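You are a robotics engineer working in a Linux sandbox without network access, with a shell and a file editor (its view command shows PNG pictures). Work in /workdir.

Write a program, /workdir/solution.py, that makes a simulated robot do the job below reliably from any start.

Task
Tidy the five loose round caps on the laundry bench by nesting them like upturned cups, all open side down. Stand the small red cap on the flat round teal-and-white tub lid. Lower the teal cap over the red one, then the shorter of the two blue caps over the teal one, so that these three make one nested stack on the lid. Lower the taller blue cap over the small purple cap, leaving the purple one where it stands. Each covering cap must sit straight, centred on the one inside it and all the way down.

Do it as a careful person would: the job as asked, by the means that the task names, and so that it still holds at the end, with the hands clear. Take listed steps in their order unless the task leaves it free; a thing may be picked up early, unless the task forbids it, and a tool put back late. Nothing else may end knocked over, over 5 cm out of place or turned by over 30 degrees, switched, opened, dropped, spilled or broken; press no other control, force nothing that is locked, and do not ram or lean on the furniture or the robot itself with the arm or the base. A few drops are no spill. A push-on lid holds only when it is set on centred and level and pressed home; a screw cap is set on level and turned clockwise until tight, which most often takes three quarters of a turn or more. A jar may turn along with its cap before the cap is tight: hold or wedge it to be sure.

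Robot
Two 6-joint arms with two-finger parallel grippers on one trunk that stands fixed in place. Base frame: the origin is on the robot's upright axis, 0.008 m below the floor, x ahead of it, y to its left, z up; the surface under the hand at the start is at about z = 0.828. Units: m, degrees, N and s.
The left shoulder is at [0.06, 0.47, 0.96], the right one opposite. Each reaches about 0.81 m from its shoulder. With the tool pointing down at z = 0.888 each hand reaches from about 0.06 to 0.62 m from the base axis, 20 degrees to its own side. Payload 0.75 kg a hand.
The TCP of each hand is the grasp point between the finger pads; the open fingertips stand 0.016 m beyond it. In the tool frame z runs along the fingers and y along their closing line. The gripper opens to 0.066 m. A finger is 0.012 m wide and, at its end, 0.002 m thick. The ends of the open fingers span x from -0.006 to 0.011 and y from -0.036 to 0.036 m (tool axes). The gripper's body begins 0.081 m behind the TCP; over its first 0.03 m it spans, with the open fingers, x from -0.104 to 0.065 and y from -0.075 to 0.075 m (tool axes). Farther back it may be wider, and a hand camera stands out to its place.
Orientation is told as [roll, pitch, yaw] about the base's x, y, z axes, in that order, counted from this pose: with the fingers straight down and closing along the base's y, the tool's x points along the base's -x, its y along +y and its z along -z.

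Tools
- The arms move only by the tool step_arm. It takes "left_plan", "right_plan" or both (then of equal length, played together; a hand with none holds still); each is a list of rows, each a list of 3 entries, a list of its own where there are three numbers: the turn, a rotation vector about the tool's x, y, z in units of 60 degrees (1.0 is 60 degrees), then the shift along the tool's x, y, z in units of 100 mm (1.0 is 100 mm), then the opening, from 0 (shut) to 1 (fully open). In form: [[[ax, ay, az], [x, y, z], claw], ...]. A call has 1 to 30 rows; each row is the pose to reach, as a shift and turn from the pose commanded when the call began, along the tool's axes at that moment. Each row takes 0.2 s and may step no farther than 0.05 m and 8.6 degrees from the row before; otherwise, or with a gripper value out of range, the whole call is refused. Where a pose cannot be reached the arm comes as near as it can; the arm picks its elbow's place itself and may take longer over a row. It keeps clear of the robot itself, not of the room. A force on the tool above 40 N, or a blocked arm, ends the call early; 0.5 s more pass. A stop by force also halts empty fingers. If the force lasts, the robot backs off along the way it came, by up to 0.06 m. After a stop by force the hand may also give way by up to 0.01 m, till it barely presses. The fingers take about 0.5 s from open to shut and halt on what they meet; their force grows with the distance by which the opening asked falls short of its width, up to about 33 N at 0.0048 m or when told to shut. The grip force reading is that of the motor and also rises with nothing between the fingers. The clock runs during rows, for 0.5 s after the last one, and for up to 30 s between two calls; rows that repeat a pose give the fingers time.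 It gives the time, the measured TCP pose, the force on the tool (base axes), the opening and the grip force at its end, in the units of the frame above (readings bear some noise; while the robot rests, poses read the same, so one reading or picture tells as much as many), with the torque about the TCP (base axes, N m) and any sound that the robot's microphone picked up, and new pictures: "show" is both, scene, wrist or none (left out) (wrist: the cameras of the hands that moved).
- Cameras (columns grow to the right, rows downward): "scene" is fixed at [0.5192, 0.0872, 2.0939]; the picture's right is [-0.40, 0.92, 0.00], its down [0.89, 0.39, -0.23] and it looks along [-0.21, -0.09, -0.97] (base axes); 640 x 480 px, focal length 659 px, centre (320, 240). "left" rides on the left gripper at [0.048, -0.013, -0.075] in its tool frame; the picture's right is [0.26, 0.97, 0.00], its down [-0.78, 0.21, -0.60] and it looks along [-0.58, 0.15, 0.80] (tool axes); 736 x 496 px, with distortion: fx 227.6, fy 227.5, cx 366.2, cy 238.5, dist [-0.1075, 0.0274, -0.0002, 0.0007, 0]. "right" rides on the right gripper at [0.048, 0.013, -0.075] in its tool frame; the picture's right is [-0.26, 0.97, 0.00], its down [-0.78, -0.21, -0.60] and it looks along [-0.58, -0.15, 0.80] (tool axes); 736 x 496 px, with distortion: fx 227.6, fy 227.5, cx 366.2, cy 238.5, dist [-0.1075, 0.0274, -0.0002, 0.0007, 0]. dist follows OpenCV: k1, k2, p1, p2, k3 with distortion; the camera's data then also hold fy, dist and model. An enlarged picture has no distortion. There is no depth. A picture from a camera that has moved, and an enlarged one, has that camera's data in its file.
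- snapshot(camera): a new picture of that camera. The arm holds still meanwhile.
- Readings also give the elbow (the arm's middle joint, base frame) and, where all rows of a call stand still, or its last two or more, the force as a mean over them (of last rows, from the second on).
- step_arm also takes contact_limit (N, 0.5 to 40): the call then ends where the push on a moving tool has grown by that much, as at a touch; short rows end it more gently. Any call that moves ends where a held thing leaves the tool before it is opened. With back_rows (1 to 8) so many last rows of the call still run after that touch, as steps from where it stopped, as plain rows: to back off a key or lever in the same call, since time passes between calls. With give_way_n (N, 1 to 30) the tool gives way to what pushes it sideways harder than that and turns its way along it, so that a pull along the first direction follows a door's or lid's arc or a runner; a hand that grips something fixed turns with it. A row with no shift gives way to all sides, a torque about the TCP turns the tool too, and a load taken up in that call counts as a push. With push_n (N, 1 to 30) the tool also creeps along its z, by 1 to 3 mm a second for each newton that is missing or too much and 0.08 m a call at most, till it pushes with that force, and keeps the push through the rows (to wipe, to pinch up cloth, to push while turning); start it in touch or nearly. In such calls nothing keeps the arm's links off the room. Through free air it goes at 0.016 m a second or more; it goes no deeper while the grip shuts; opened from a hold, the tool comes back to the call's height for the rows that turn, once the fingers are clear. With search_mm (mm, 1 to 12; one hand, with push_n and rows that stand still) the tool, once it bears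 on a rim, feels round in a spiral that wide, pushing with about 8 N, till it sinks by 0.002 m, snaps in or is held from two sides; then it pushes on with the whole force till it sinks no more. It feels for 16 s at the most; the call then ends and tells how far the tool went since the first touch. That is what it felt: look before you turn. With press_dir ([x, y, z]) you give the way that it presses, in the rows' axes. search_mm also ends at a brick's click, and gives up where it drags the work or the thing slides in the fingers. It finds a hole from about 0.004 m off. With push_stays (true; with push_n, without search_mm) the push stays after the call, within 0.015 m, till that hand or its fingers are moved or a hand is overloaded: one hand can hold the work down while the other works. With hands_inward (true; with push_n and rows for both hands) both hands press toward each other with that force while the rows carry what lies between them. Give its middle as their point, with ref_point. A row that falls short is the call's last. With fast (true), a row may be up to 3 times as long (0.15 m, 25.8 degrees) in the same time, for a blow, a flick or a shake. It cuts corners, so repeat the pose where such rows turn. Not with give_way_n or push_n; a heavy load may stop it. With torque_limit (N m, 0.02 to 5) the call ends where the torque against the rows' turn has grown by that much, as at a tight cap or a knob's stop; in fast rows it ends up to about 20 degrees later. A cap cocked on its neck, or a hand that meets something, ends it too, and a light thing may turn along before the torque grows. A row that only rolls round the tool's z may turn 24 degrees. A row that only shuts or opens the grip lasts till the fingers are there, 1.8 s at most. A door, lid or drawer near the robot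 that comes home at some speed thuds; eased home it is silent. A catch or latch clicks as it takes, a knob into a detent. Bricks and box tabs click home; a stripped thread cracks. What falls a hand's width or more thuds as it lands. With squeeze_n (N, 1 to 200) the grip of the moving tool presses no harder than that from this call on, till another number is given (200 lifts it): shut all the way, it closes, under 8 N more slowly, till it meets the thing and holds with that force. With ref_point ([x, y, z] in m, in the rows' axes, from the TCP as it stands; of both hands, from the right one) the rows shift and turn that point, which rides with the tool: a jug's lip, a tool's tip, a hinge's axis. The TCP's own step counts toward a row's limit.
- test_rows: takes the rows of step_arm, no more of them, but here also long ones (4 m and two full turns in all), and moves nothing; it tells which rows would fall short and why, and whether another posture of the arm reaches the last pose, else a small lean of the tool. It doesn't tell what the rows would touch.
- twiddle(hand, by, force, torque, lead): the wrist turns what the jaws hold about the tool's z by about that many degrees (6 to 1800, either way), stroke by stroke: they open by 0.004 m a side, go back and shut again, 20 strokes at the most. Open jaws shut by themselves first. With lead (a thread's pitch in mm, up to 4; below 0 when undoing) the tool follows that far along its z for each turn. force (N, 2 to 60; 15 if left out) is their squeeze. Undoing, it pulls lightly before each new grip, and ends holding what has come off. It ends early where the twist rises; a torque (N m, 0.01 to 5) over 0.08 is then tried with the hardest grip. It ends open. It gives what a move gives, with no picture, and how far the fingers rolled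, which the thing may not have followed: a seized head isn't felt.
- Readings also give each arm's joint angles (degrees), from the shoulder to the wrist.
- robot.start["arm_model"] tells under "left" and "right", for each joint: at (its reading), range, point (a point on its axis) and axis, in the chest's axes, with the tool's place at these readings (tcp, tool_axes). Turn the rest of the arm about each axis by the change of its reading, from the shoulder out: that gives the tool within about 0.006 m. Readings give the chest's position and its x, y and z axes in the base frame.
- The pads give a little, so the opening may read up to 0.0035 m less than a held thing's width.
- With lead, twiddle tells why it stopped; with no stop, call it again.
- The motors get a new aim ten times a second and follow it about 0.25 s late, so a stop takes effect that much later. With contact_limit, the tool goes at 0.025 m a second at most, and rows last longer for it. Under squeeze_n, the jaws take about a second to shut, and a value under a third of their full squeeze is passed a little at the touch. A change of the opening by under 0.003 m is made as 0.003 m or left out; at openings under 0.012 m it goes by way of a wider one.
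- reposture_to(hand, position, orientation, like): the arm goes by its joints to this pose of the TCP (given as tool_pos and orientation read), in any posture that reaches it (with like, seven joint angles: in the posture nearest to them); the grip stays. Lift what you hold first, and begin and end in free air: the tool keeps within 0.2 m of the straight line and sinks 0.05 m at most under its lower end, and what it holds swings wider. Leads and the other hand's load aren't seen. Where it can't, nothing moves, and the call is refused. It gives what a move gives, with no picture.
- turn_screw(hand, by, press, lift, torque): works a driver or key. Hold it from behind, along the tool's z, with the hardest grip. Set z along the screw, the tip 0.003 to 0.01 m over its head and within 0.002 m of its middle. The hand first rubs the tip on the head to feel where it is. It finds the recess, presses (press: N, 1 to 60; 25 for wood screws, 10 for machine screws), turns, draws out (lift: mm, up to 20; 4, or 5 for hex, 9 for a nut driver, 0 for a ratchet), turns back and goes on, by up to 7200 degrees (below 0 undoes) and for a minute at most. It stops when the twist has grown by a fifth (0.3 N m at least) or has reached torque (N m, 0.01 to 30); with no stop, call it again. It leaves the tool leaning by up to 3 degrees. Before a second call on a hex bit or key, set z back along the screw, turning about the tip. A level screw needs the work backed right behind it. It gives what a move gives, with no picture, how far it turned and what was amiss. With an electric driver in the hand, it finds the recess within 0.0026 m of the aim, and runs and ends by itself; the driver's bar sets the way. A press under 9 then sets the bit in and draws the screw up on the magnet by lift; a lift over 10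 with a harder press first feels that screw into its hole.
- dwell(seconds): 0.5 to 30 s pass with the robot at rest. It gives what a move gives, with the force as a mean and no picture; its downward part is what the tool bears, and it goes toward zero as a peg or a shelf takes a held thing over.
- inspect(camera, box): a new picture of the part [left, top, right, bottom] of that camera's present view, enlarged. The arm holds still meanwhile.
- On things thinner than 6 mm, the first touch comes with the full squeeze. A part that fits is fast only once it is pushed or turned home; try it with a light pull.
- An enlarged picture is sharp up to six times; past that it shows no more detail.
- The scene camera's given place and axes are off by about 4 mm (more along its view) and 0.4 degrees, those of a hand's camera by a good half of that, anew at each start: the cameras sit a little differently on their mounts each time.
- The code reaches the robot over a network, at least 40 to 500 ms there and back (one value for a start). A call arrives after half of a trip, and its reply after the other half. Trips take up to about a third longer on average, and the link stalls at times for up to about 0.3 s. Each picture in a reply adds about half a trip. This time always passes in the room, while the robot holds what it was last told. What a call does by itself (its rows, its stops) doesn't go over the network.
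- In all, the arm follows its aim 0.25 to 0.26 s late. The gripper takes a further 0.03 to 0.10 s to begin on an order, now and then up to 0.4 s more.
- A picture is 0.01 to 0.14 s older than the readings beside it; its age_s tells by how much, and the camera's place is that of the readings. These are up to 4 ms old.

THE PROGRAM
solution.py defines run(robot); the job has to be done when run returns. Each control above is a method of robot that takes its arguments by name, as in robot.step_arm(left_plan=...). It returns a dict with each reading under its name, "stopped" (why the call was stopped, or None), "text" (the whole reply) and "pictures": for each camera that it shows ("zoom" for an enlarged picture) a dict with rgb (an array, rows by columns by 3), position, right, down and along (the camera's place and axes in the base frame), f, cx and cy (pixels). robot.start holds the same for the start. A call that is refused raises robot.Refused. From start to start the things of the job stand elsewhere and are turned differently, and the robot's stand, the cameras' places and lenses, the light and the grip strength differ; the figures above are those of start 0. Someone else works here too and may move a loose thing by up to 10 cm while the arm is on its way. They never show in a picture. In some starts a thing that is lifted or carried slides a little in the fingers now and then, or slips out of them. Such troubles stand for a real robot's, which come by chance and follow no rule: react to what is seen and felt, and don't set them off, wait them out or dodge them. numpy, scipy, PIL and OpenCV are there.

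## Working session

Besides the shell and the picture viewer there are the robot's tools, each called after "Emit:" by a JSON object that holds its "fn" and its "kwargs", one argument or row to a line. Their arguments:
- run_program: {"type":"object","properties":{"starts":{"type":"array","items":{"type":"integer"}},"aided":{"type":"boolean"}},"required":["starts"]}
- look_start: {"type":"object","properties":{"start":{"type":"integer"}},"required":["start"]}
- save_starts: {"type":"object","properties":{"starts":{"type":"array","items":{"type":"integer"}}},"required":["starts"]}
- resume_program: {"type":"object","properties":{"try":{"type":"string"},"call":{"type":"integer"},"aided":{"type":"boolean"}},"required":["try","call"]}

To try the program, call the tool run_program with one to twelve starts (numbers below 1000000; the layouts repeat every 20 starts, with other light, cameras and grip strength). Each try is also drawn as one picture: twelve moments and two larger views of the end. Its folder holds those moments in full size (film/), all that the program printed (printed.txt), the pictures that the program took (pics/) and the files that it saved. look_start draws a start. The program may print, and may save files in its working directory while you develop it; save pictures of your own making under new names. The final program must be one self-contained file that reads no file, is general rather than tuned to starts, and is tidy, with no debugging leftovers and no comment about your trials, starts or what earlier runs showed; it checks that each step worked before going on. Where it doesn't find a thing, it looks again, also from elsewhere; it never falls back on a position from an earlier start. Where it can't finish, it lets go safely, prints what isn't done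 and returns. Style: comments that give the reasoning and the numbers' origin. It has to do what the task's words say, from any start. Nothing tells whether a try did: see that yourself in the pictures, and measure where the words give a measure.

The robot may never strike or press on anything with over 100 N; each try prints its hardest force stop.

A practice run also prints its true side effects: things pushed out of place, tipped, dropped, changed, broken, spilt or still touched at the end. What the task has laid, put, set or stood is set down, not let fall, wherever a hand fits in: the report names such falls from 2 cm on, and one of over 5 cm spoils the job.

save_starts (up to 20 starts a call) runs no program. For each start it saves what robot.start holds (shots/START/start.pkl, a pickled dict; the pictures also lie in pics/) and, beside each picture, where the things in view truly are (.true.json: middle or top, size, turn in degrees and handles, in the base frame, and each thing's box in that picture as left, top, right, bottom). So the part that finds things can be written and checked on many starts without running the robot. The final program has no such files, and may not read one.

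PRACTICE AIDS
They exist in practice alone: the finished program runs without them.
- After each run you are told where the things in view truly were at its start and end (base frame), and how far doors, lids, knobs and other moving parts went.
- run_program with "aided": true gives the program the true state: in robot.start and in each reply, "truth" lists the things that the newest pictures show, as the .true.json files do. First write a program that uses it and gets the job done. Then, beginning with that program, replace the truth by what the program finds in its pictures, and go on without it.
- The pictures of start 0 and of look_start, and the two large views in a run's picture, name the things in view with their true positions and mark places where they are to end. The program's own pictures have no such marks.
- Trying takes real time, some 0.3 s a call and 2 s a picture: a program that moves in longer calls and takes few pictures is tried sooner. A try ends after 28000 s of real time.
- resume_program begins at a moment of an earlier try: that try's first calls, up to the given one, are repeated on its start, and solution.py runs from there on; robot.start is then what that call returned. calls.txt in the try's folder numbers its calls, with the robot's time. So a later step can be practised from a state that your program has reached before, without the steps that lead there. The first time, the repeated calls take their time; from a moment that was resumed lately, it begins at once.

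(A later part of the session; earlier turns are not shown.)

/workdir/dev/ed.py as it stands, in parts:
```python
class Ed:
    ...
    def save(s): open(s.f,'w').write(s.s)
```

View /workdir/runs/020_start41216/film.png

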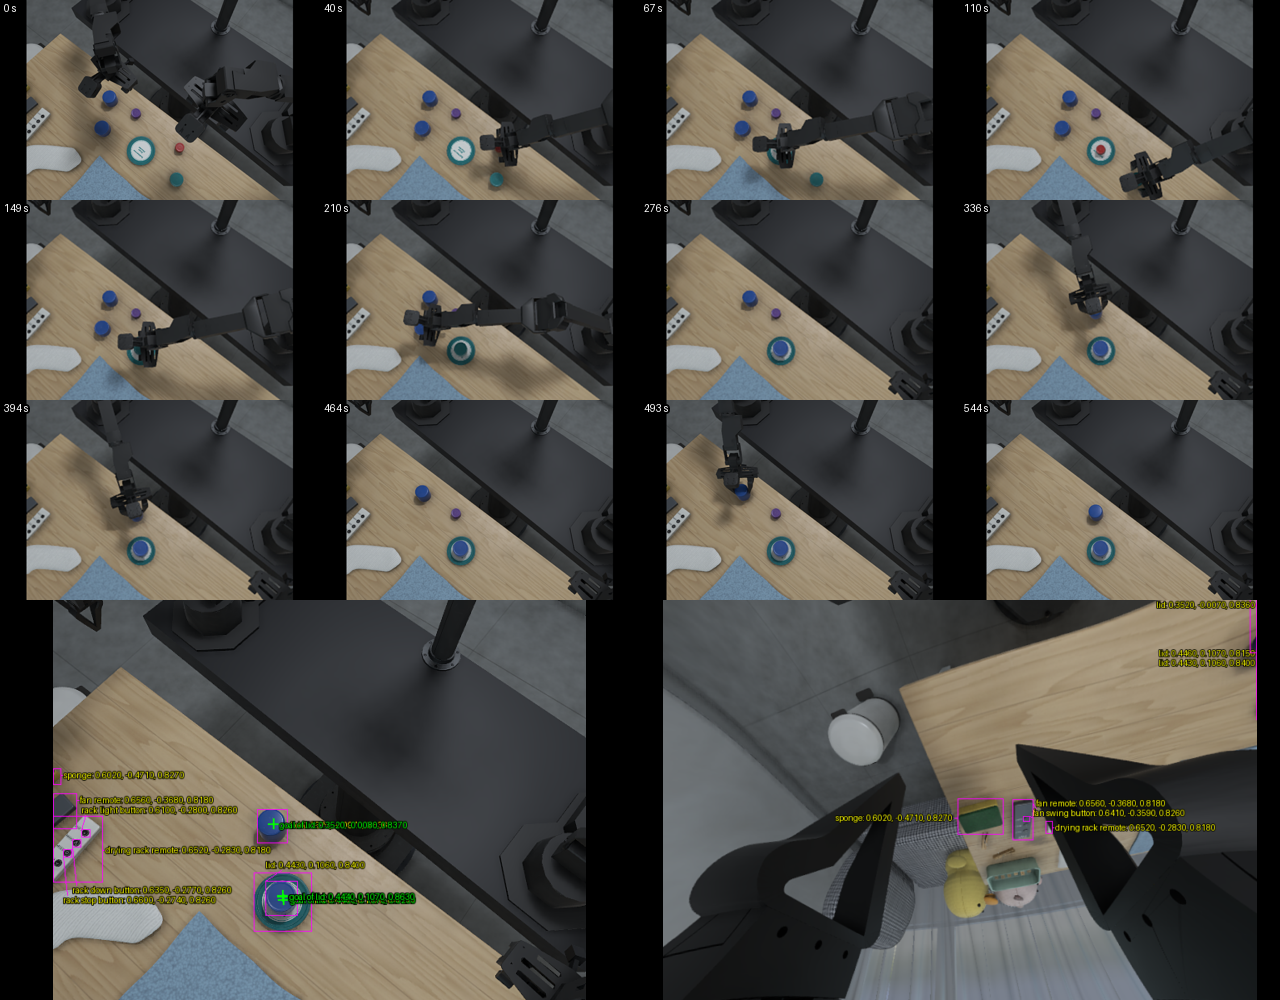

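View /workdir/runs/020_start17781/film.png

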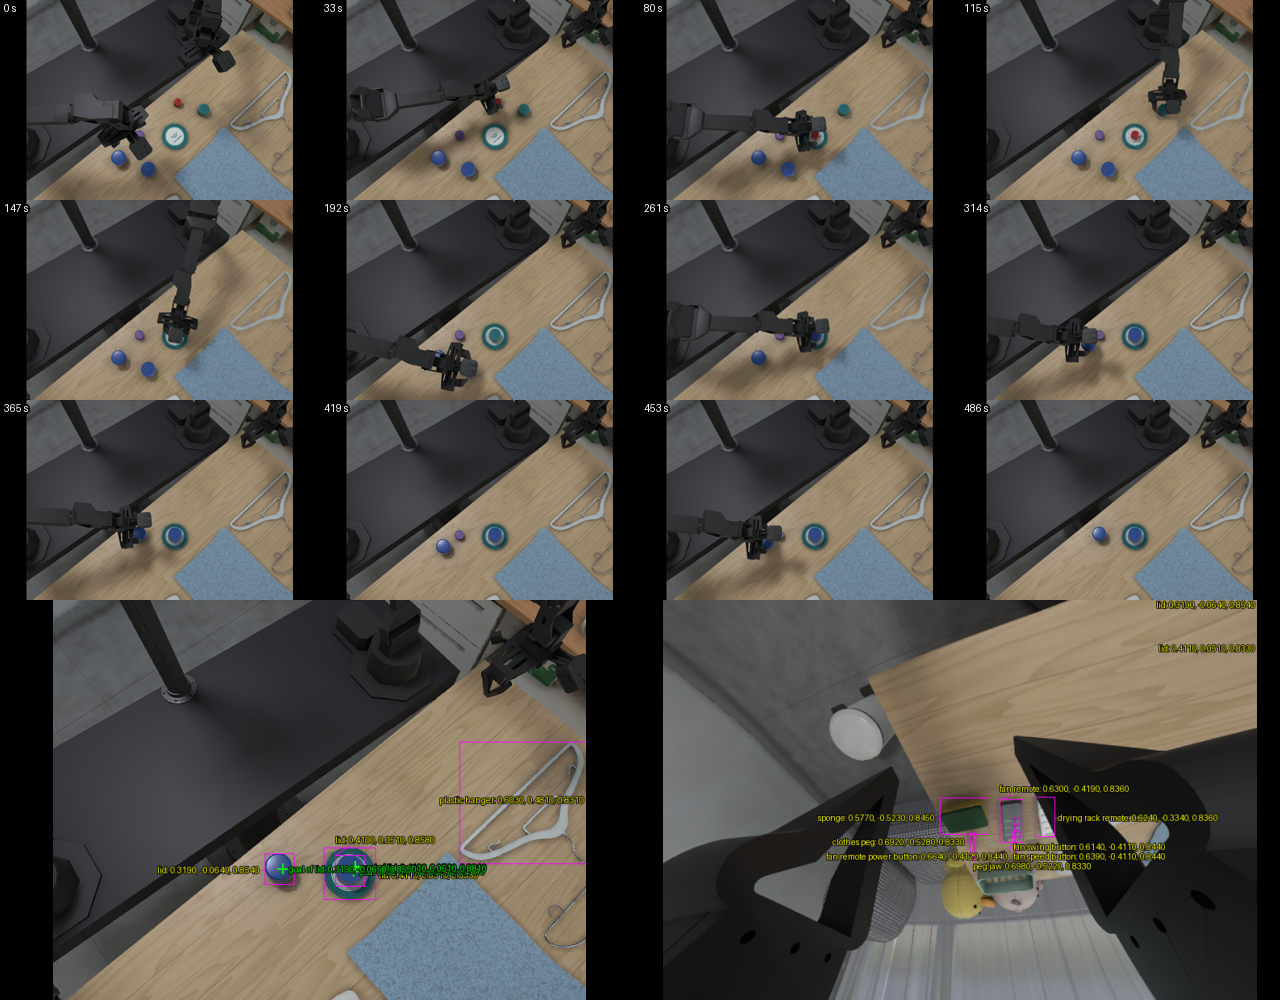

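```bash
cd /workdir && for s in 41216 17781 9158 455103; do echo == $s; grep -n -E 'reposture' runs/020_start$s/calls.txt | tr '\n' ';'; echo; ls runs/020_start$s/pics | grep png | wc -l; done; sed -n '170,300p' runs/020_start41216/calls.txt | tr '\n' ';' | cut -c1-4000; echo; ls runs/020_start41216/pics | grep png | tr '\n' ' '; echo; ls runs/020_start9158/pics | grep png | tail -22 | tr '\n' ' '; echo; ls runs/020_start455103/pics | grep png | tail -22 | tr '\n' ' '
```

```text
== 41216
2:2 5.2 s reposture_to;5:5 12.4 s reposture_to;55:55 87.8 s reposture_to;113:113 177.8 s reposture_to;176:176 276.6 s reposture_to;306:306 464.1 s reposture_to;357:357 540.9 s reposture_to;
144
== 17781
2:2 5.5 s reposture_to;5:5 12.2 s reposture_to;55:55 91.2 s reposture_to;112:112 177.9 s reposture_to;174:174 276.4 s reposture_to;220:220 346.6 s reposture_to;263:263 418.5 s reposture_to;306:306 481.5 s reposture_to;
143
== 9158
2:2 4.1 s reposture_to;5:5 10.6 s reposture_to;55:55 80.5 s reposture_to;121:121 174.5 s reposture_to;187:187 269.8 s reposture_to;238:238 338.5 s reposture_to;
107
== 455103
2:2 4.2 s reposture_to;5:5 11.6 s reposture_to;46:46 72.4 s reposture_to;103:103 159.5 s reposture_to;165:165 255.7 s reposture_to;217:217 333.9 s reposture_to;
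103
170 260.0 s step_arm;171 260.2 s inspect;172 264.0 s step_arm;173 267.7 s step_arm;174 269.8 s step_arm;175 275.7 s step_arm;176 276.6 s reposture_to;177 276.8 s snapshot;178 277.2 s inspect;179 277.8 s inspect;180 278.6 s inspect;181 279.6 s inspect;182 280.0 s inspect;183 280.9 s inspect;184 288.8 s step_arm;185 290.5 s step_arm;186 290.8 s snapshot;187 291.0 s inspect;188 294.8 s step_arm;189 295.0 s snapshot;190 295.2 s inspect;191 297.2 s step_arm;192 298.6 s step_arm;193 298.8 s inspect;194 301.3 s step_arm;195 302.9 s step_arm;196 303.2 s inspect;197 305.4 s step_arm;198 307.1 s step_arm;199 307.2 s inspect;200 309.5 s step_arm;201 311.2 s step_arm;202 312.9 s step_arm;203 313.1 s inspect;204 313.4 s snapshot;205 316.4 s step_arm;206 318.5 s step_arm;207 318.7 s inspect;208 319.1 s snapshot;209 321.9 s step_arm;210 323.6 s step_arm;211 323.7 s inspect;212 325.8 s step_arm;213 327.5 s step_arm;214 329.3 s step_arm;215 330.9 s step_arm;216 332.7 s step_arm;217 332.9 s inspect;218 334.6 s step_arm;219 336.3 s step_arm;220 336.5 s inspect;221 338.5 s step_arm;222 338.7 s inspect;223 340.8 s step_arm;224 342.5 s step_arm;225 344.2 s step_arm;226 344.4 s inspect;227 346.6 s step_arm;228 346.8 s inspect;229 348.7 s step_arm;230 350.4 s step_arm;231 350.6 s inspect;232 352.9 s step_arm;233 353.1 s inspect;234 355.0 s step_arm;235 356.7 s step_arm;236 358.4 s step_arm;237 359.9 s step_arm;238 361.4 s step_arm;239 361.6 s inspect;240 363.5 s step_arm;241 365.0 s step_arm;242 366.7 s step_arm;243 368.4 s step_arm;244 370.1 s step_arm;245 370.3 s inspect;246 372.2 s step_arm;247 373.9 s step_arm;248 375.4 s step_arm;249 377.1 s step_arm;250 377.3 s inspect;251 379.2 s step_arm;252 379.4 s inspect;253 381.3 s step_arm;254 383.0 s step_arm;255 384.5 s step_arm;256 386.2 s step_arm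;257 387.8 s step_arm;258 387.9 s inspect;259 389.9 s step_arm;260 391.3 s step_arm;261 391.6 s inspect;262 393.6 s step_arm;263 393.8 s inspect;264 395.6 s step_arm;265 397.4 s step_arm;266 399.0 s step_arm;267 400.8 s step_arm;268 402.2 s step_arm;269 402.4 s inspect;270 404.1 s step_arm;271 405.6 s step_arm;272 407.3 s step_arm;273 408.9 s step_arm;274 410.4 s step_arm;275 410.6 s inspect;276 412.3 s step_arm;277 413.8 s step_arm;278 415.3 s step_arm;279 417.0 s step_arm;280 417.2 s inspect;281 419.3 s step_arm;282 419.4 s inspect;283 419.8 s snapshot;284 422.4 s step_arm;285 422.6 s inspect;286 427.9 s step_arm;287 428.1 s inspect;288 429.9 s step_arm;289 431.6 s step_arm;290 433.1 s step_arm;291 434.6 s step_arm;292 436.3 s step_arm;293 437.9 s step_arm;294 439.4 s step_arm;295 440.9 s step_arm;296 442.4 s step_arm;297 443.9 s step_arm;298 445.4 s step_arm;299 446.9 s step_arm;300 448.4 s step_arm;

000_left.png 000_right.png 000_scene.png 004_zoom.png 008_zoom.png 009_scene.png 010_zoom.png 011_zoom.png 012_zoom.png 013_zoom.png 014_zoom.png 015_zoom.png 019_scene.png 020_zoom.png 022_scene.png 023_zoom.png 025_zoom.png 029_zoom.png 035_zoom.png 039_zoom.png 040_scene.png 045_zoom.png 046_scene.png 049_zoom.png 057_zoom.png 060_zoom.png 068_scene.png 069_zoom.png 070_zoom.png 071_zoom.png 072_zoom.png 073_zoom.png 074_zoom.png 078_scene.png 079_zoom.png 081_scene.png 082_zoom.png 084_zoom.png 088_zoom.png 090_zoom.png 094_zoom.png 095_scene.png 098_zoom.png 099_scene.png 101_zoom.png 106_zoom.png 111_zoom.png 118_zoom.png 125_zoom.png 127_zoom.png 135_scene.png 136_zoom.png 137_zoom.png 138_zoom.png 139_zoom.png 140_zoom.png 145_scene.png 146_zoom.png 148_scene.png 149_zoom.png 152_zoom.png 154_zoom.png 156_zoom.png 160_zoom.png 161_scene.png 165_zoom.png 166_scene.png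 168_zoom.png 171_zoom.png 174_zoom.png 181_zoom.png 186_zoom.png 188_zoom.png 195_zoom.png 197_zoom.png 204_scene.png 205_zoom.png 206_zoom.png 207_zoom.png 208_zoom.png 209_zoom.png 210_zoom.png 213_scene.png 214_zoom.png 216_scene.png 217_zoom.png 220_zoom.png 223_zoom.png 226_zoom.png 231_zoom.png 232_scene.png 235_zoom.png 236_scene.png 239_zoom.png 245_zoom.png 249_zoom.png 251_zoom.png 255_zoom.png 257_zoom.png 260_zoom.png 262_zoom.png 269_zoom.png 275_zoom.png 281_zoom.png 283_zoom.png 289_zoom.png 292_zoom.png 295_zoom.png 301_zoom.png 307_zoom.png 313_zoom.png 315_zoom.png 316_scene.png 318_zoom.png 320_zoom.png 341_scene.png 342_zoom.png 343_zoom.png 344_zoom.png 345_zoom.png 346_zoom.png 347_zoom.png 350_scene.png 351_zoom.png 353_scene.png 354_zoom.png 356_zoom.png 358_zoom.png 360_zoom.png 363_zoom.png 364_scene.png 368_zoom.png 369_scene.png 371_zoom.png 377_zoom.png 379_zoom.png 383_zoom.png 385_zoom.png 393_scene.png 394_zoom.png 395_zoom.png 396_zoom.png 397_zoom.png 398_zoom.png 
225_scene.png 226_zoom.png 228_zoom.png 230_zoom.png 233_zoom.png 236_zoom.png 237_scene.png 240_zoom.png 241_scene.png 243_zoom.png 247_zoom.png 249_zoom.png 252_zoom.png 254_zoom.png 257_zoom.png 259_zoom.png 266_scene.png 267_zoom.png 268_zoom.png 269_zoom.png 270_zoom.png 271_zoom.png 
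198_scene.png 199_zoom.png 201_scene.png 202_zoom.png 204_zoom.png 206_zoom.png 208_zoom.png 211_zoom.png 212_scene.png 215_zoom.png 216_scene.png 218_zoom.png 224_zoom.png 231_zoom.png 234_zoom.png 236_zoom.png 243_scene.png 244_zoom.png 245_zoom.png 246_zoom.png 247_zoom.png 248_zoom.png 
```

```bash
cd /workdir && cat > /tmp/mont.py <<'E'
from PIL import Image, ImageDraw
def mont(files, out, cols=4, w=420):
    ims=[]
    for f in files:
        im=Image.open(f).convert('RGB'); im=im.resize((w,int(w*0.7))); ImageDraw.Draw(im).text((4,4),f.split('start')[1],fill=(255,255,0)); ims.append(im)
    h=ims[0].size[1]; M=Image.new('RGB',(cols*w,h*((len(ims)+cols-1)//cols)))
    for i,im in enumerate(ims): M.paste(im,((i%cols)*w,(i//cols)*h))
    M.save(out)
mont([f'runs/020_start41216/pics/{n}_zoom.png' for n in (239,245,249,251,255,257,260,262,269,275,283,292,295,301,313,315)],'/tmp/stall41216.png')
mont([f'runs/020_start9158/pics/{n}' for n in ('243_zoom.png','249_zoom.png','259_zoom.png','266_scene.png')]+[f'runs/020_start455103/pics/{n}' for n in ('218_zoom.png','231_zoom.png','236_zoom.png','243_scene.png')],'/tmp/purple_hidden.png')
E
python3 /tmp/mont.py
```

```text
(no output)
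```

View /tmp/stall41216.png

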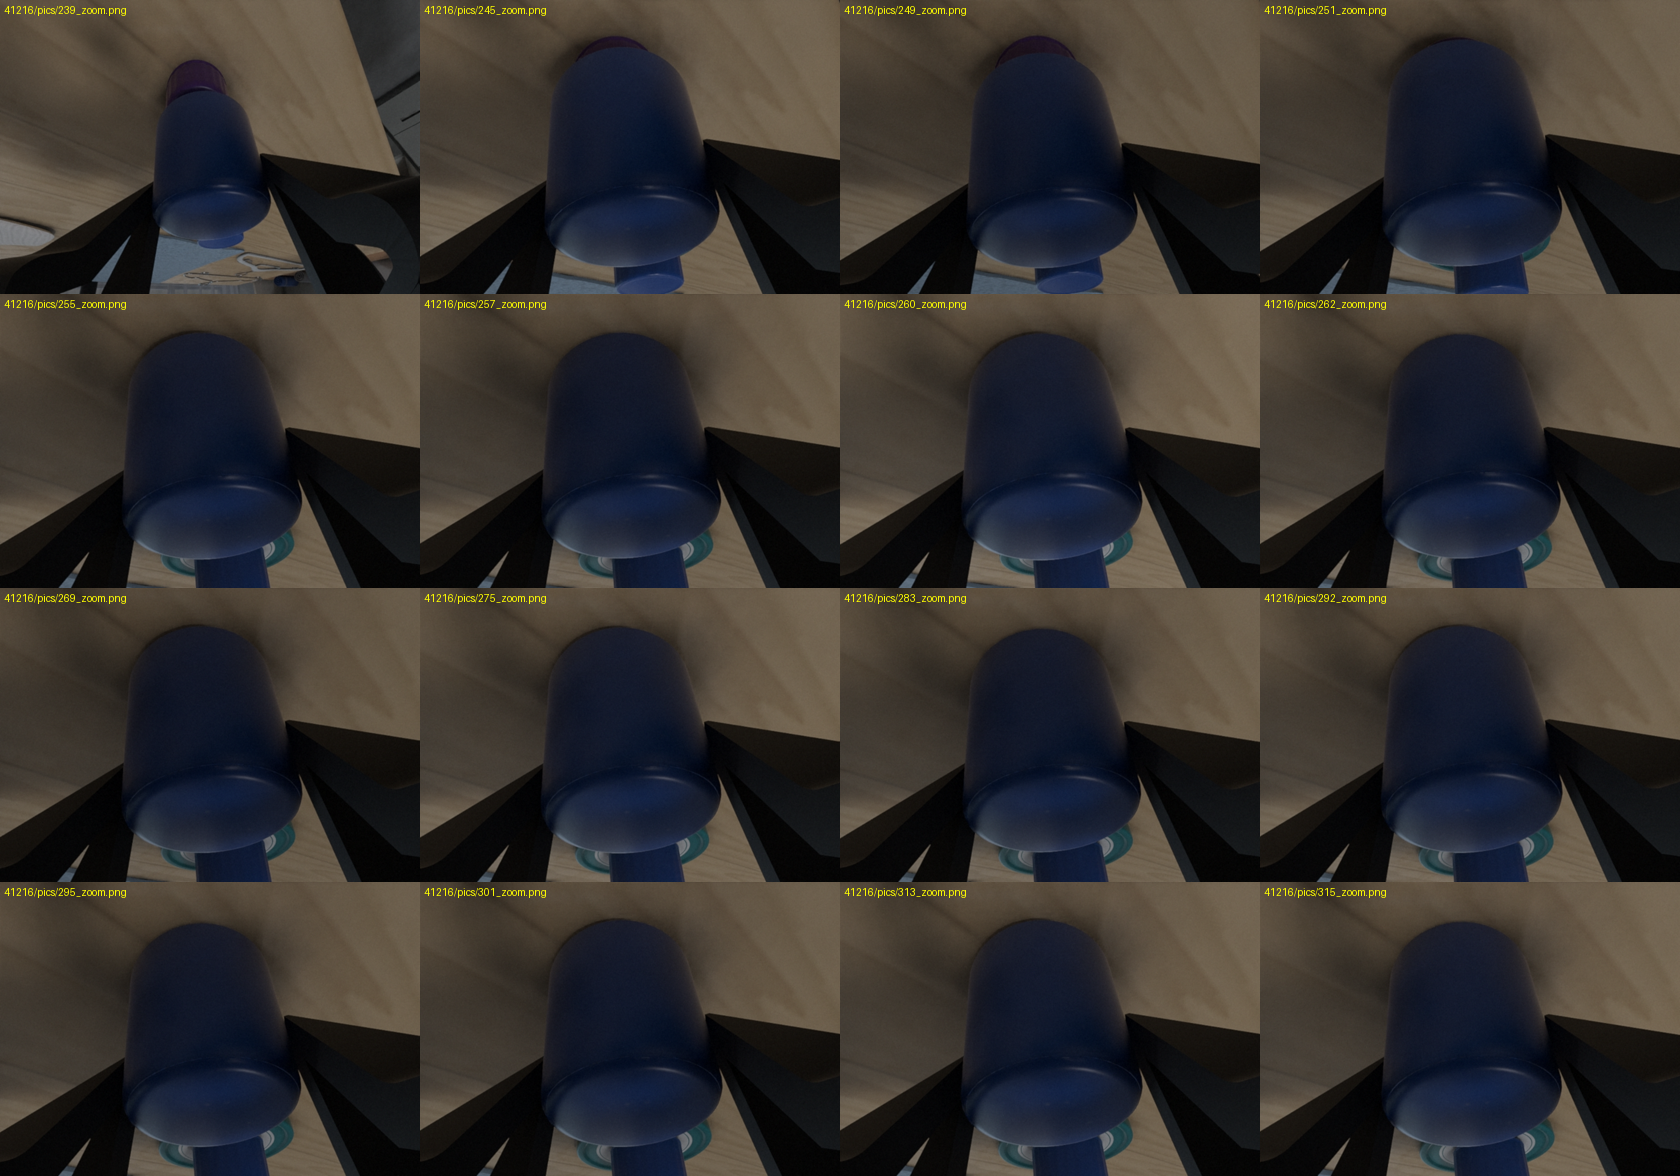

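View /tmp/purple_hidden.png

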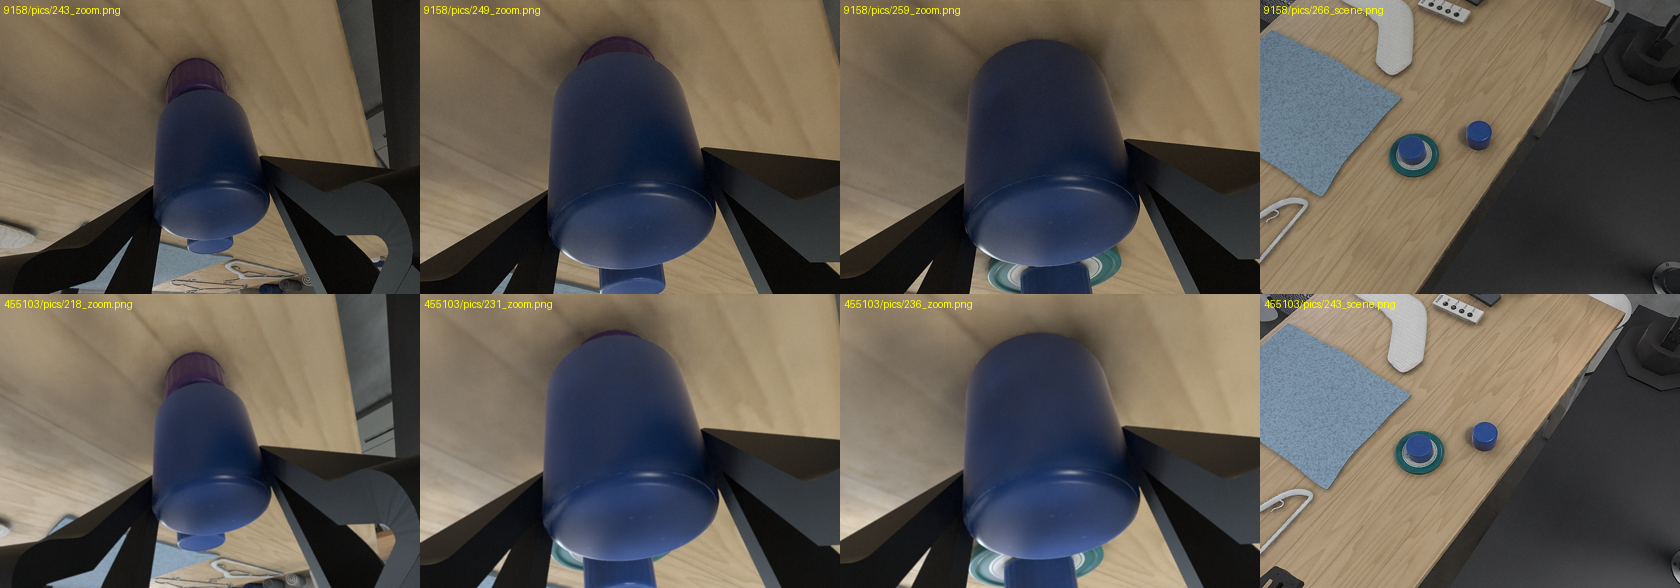

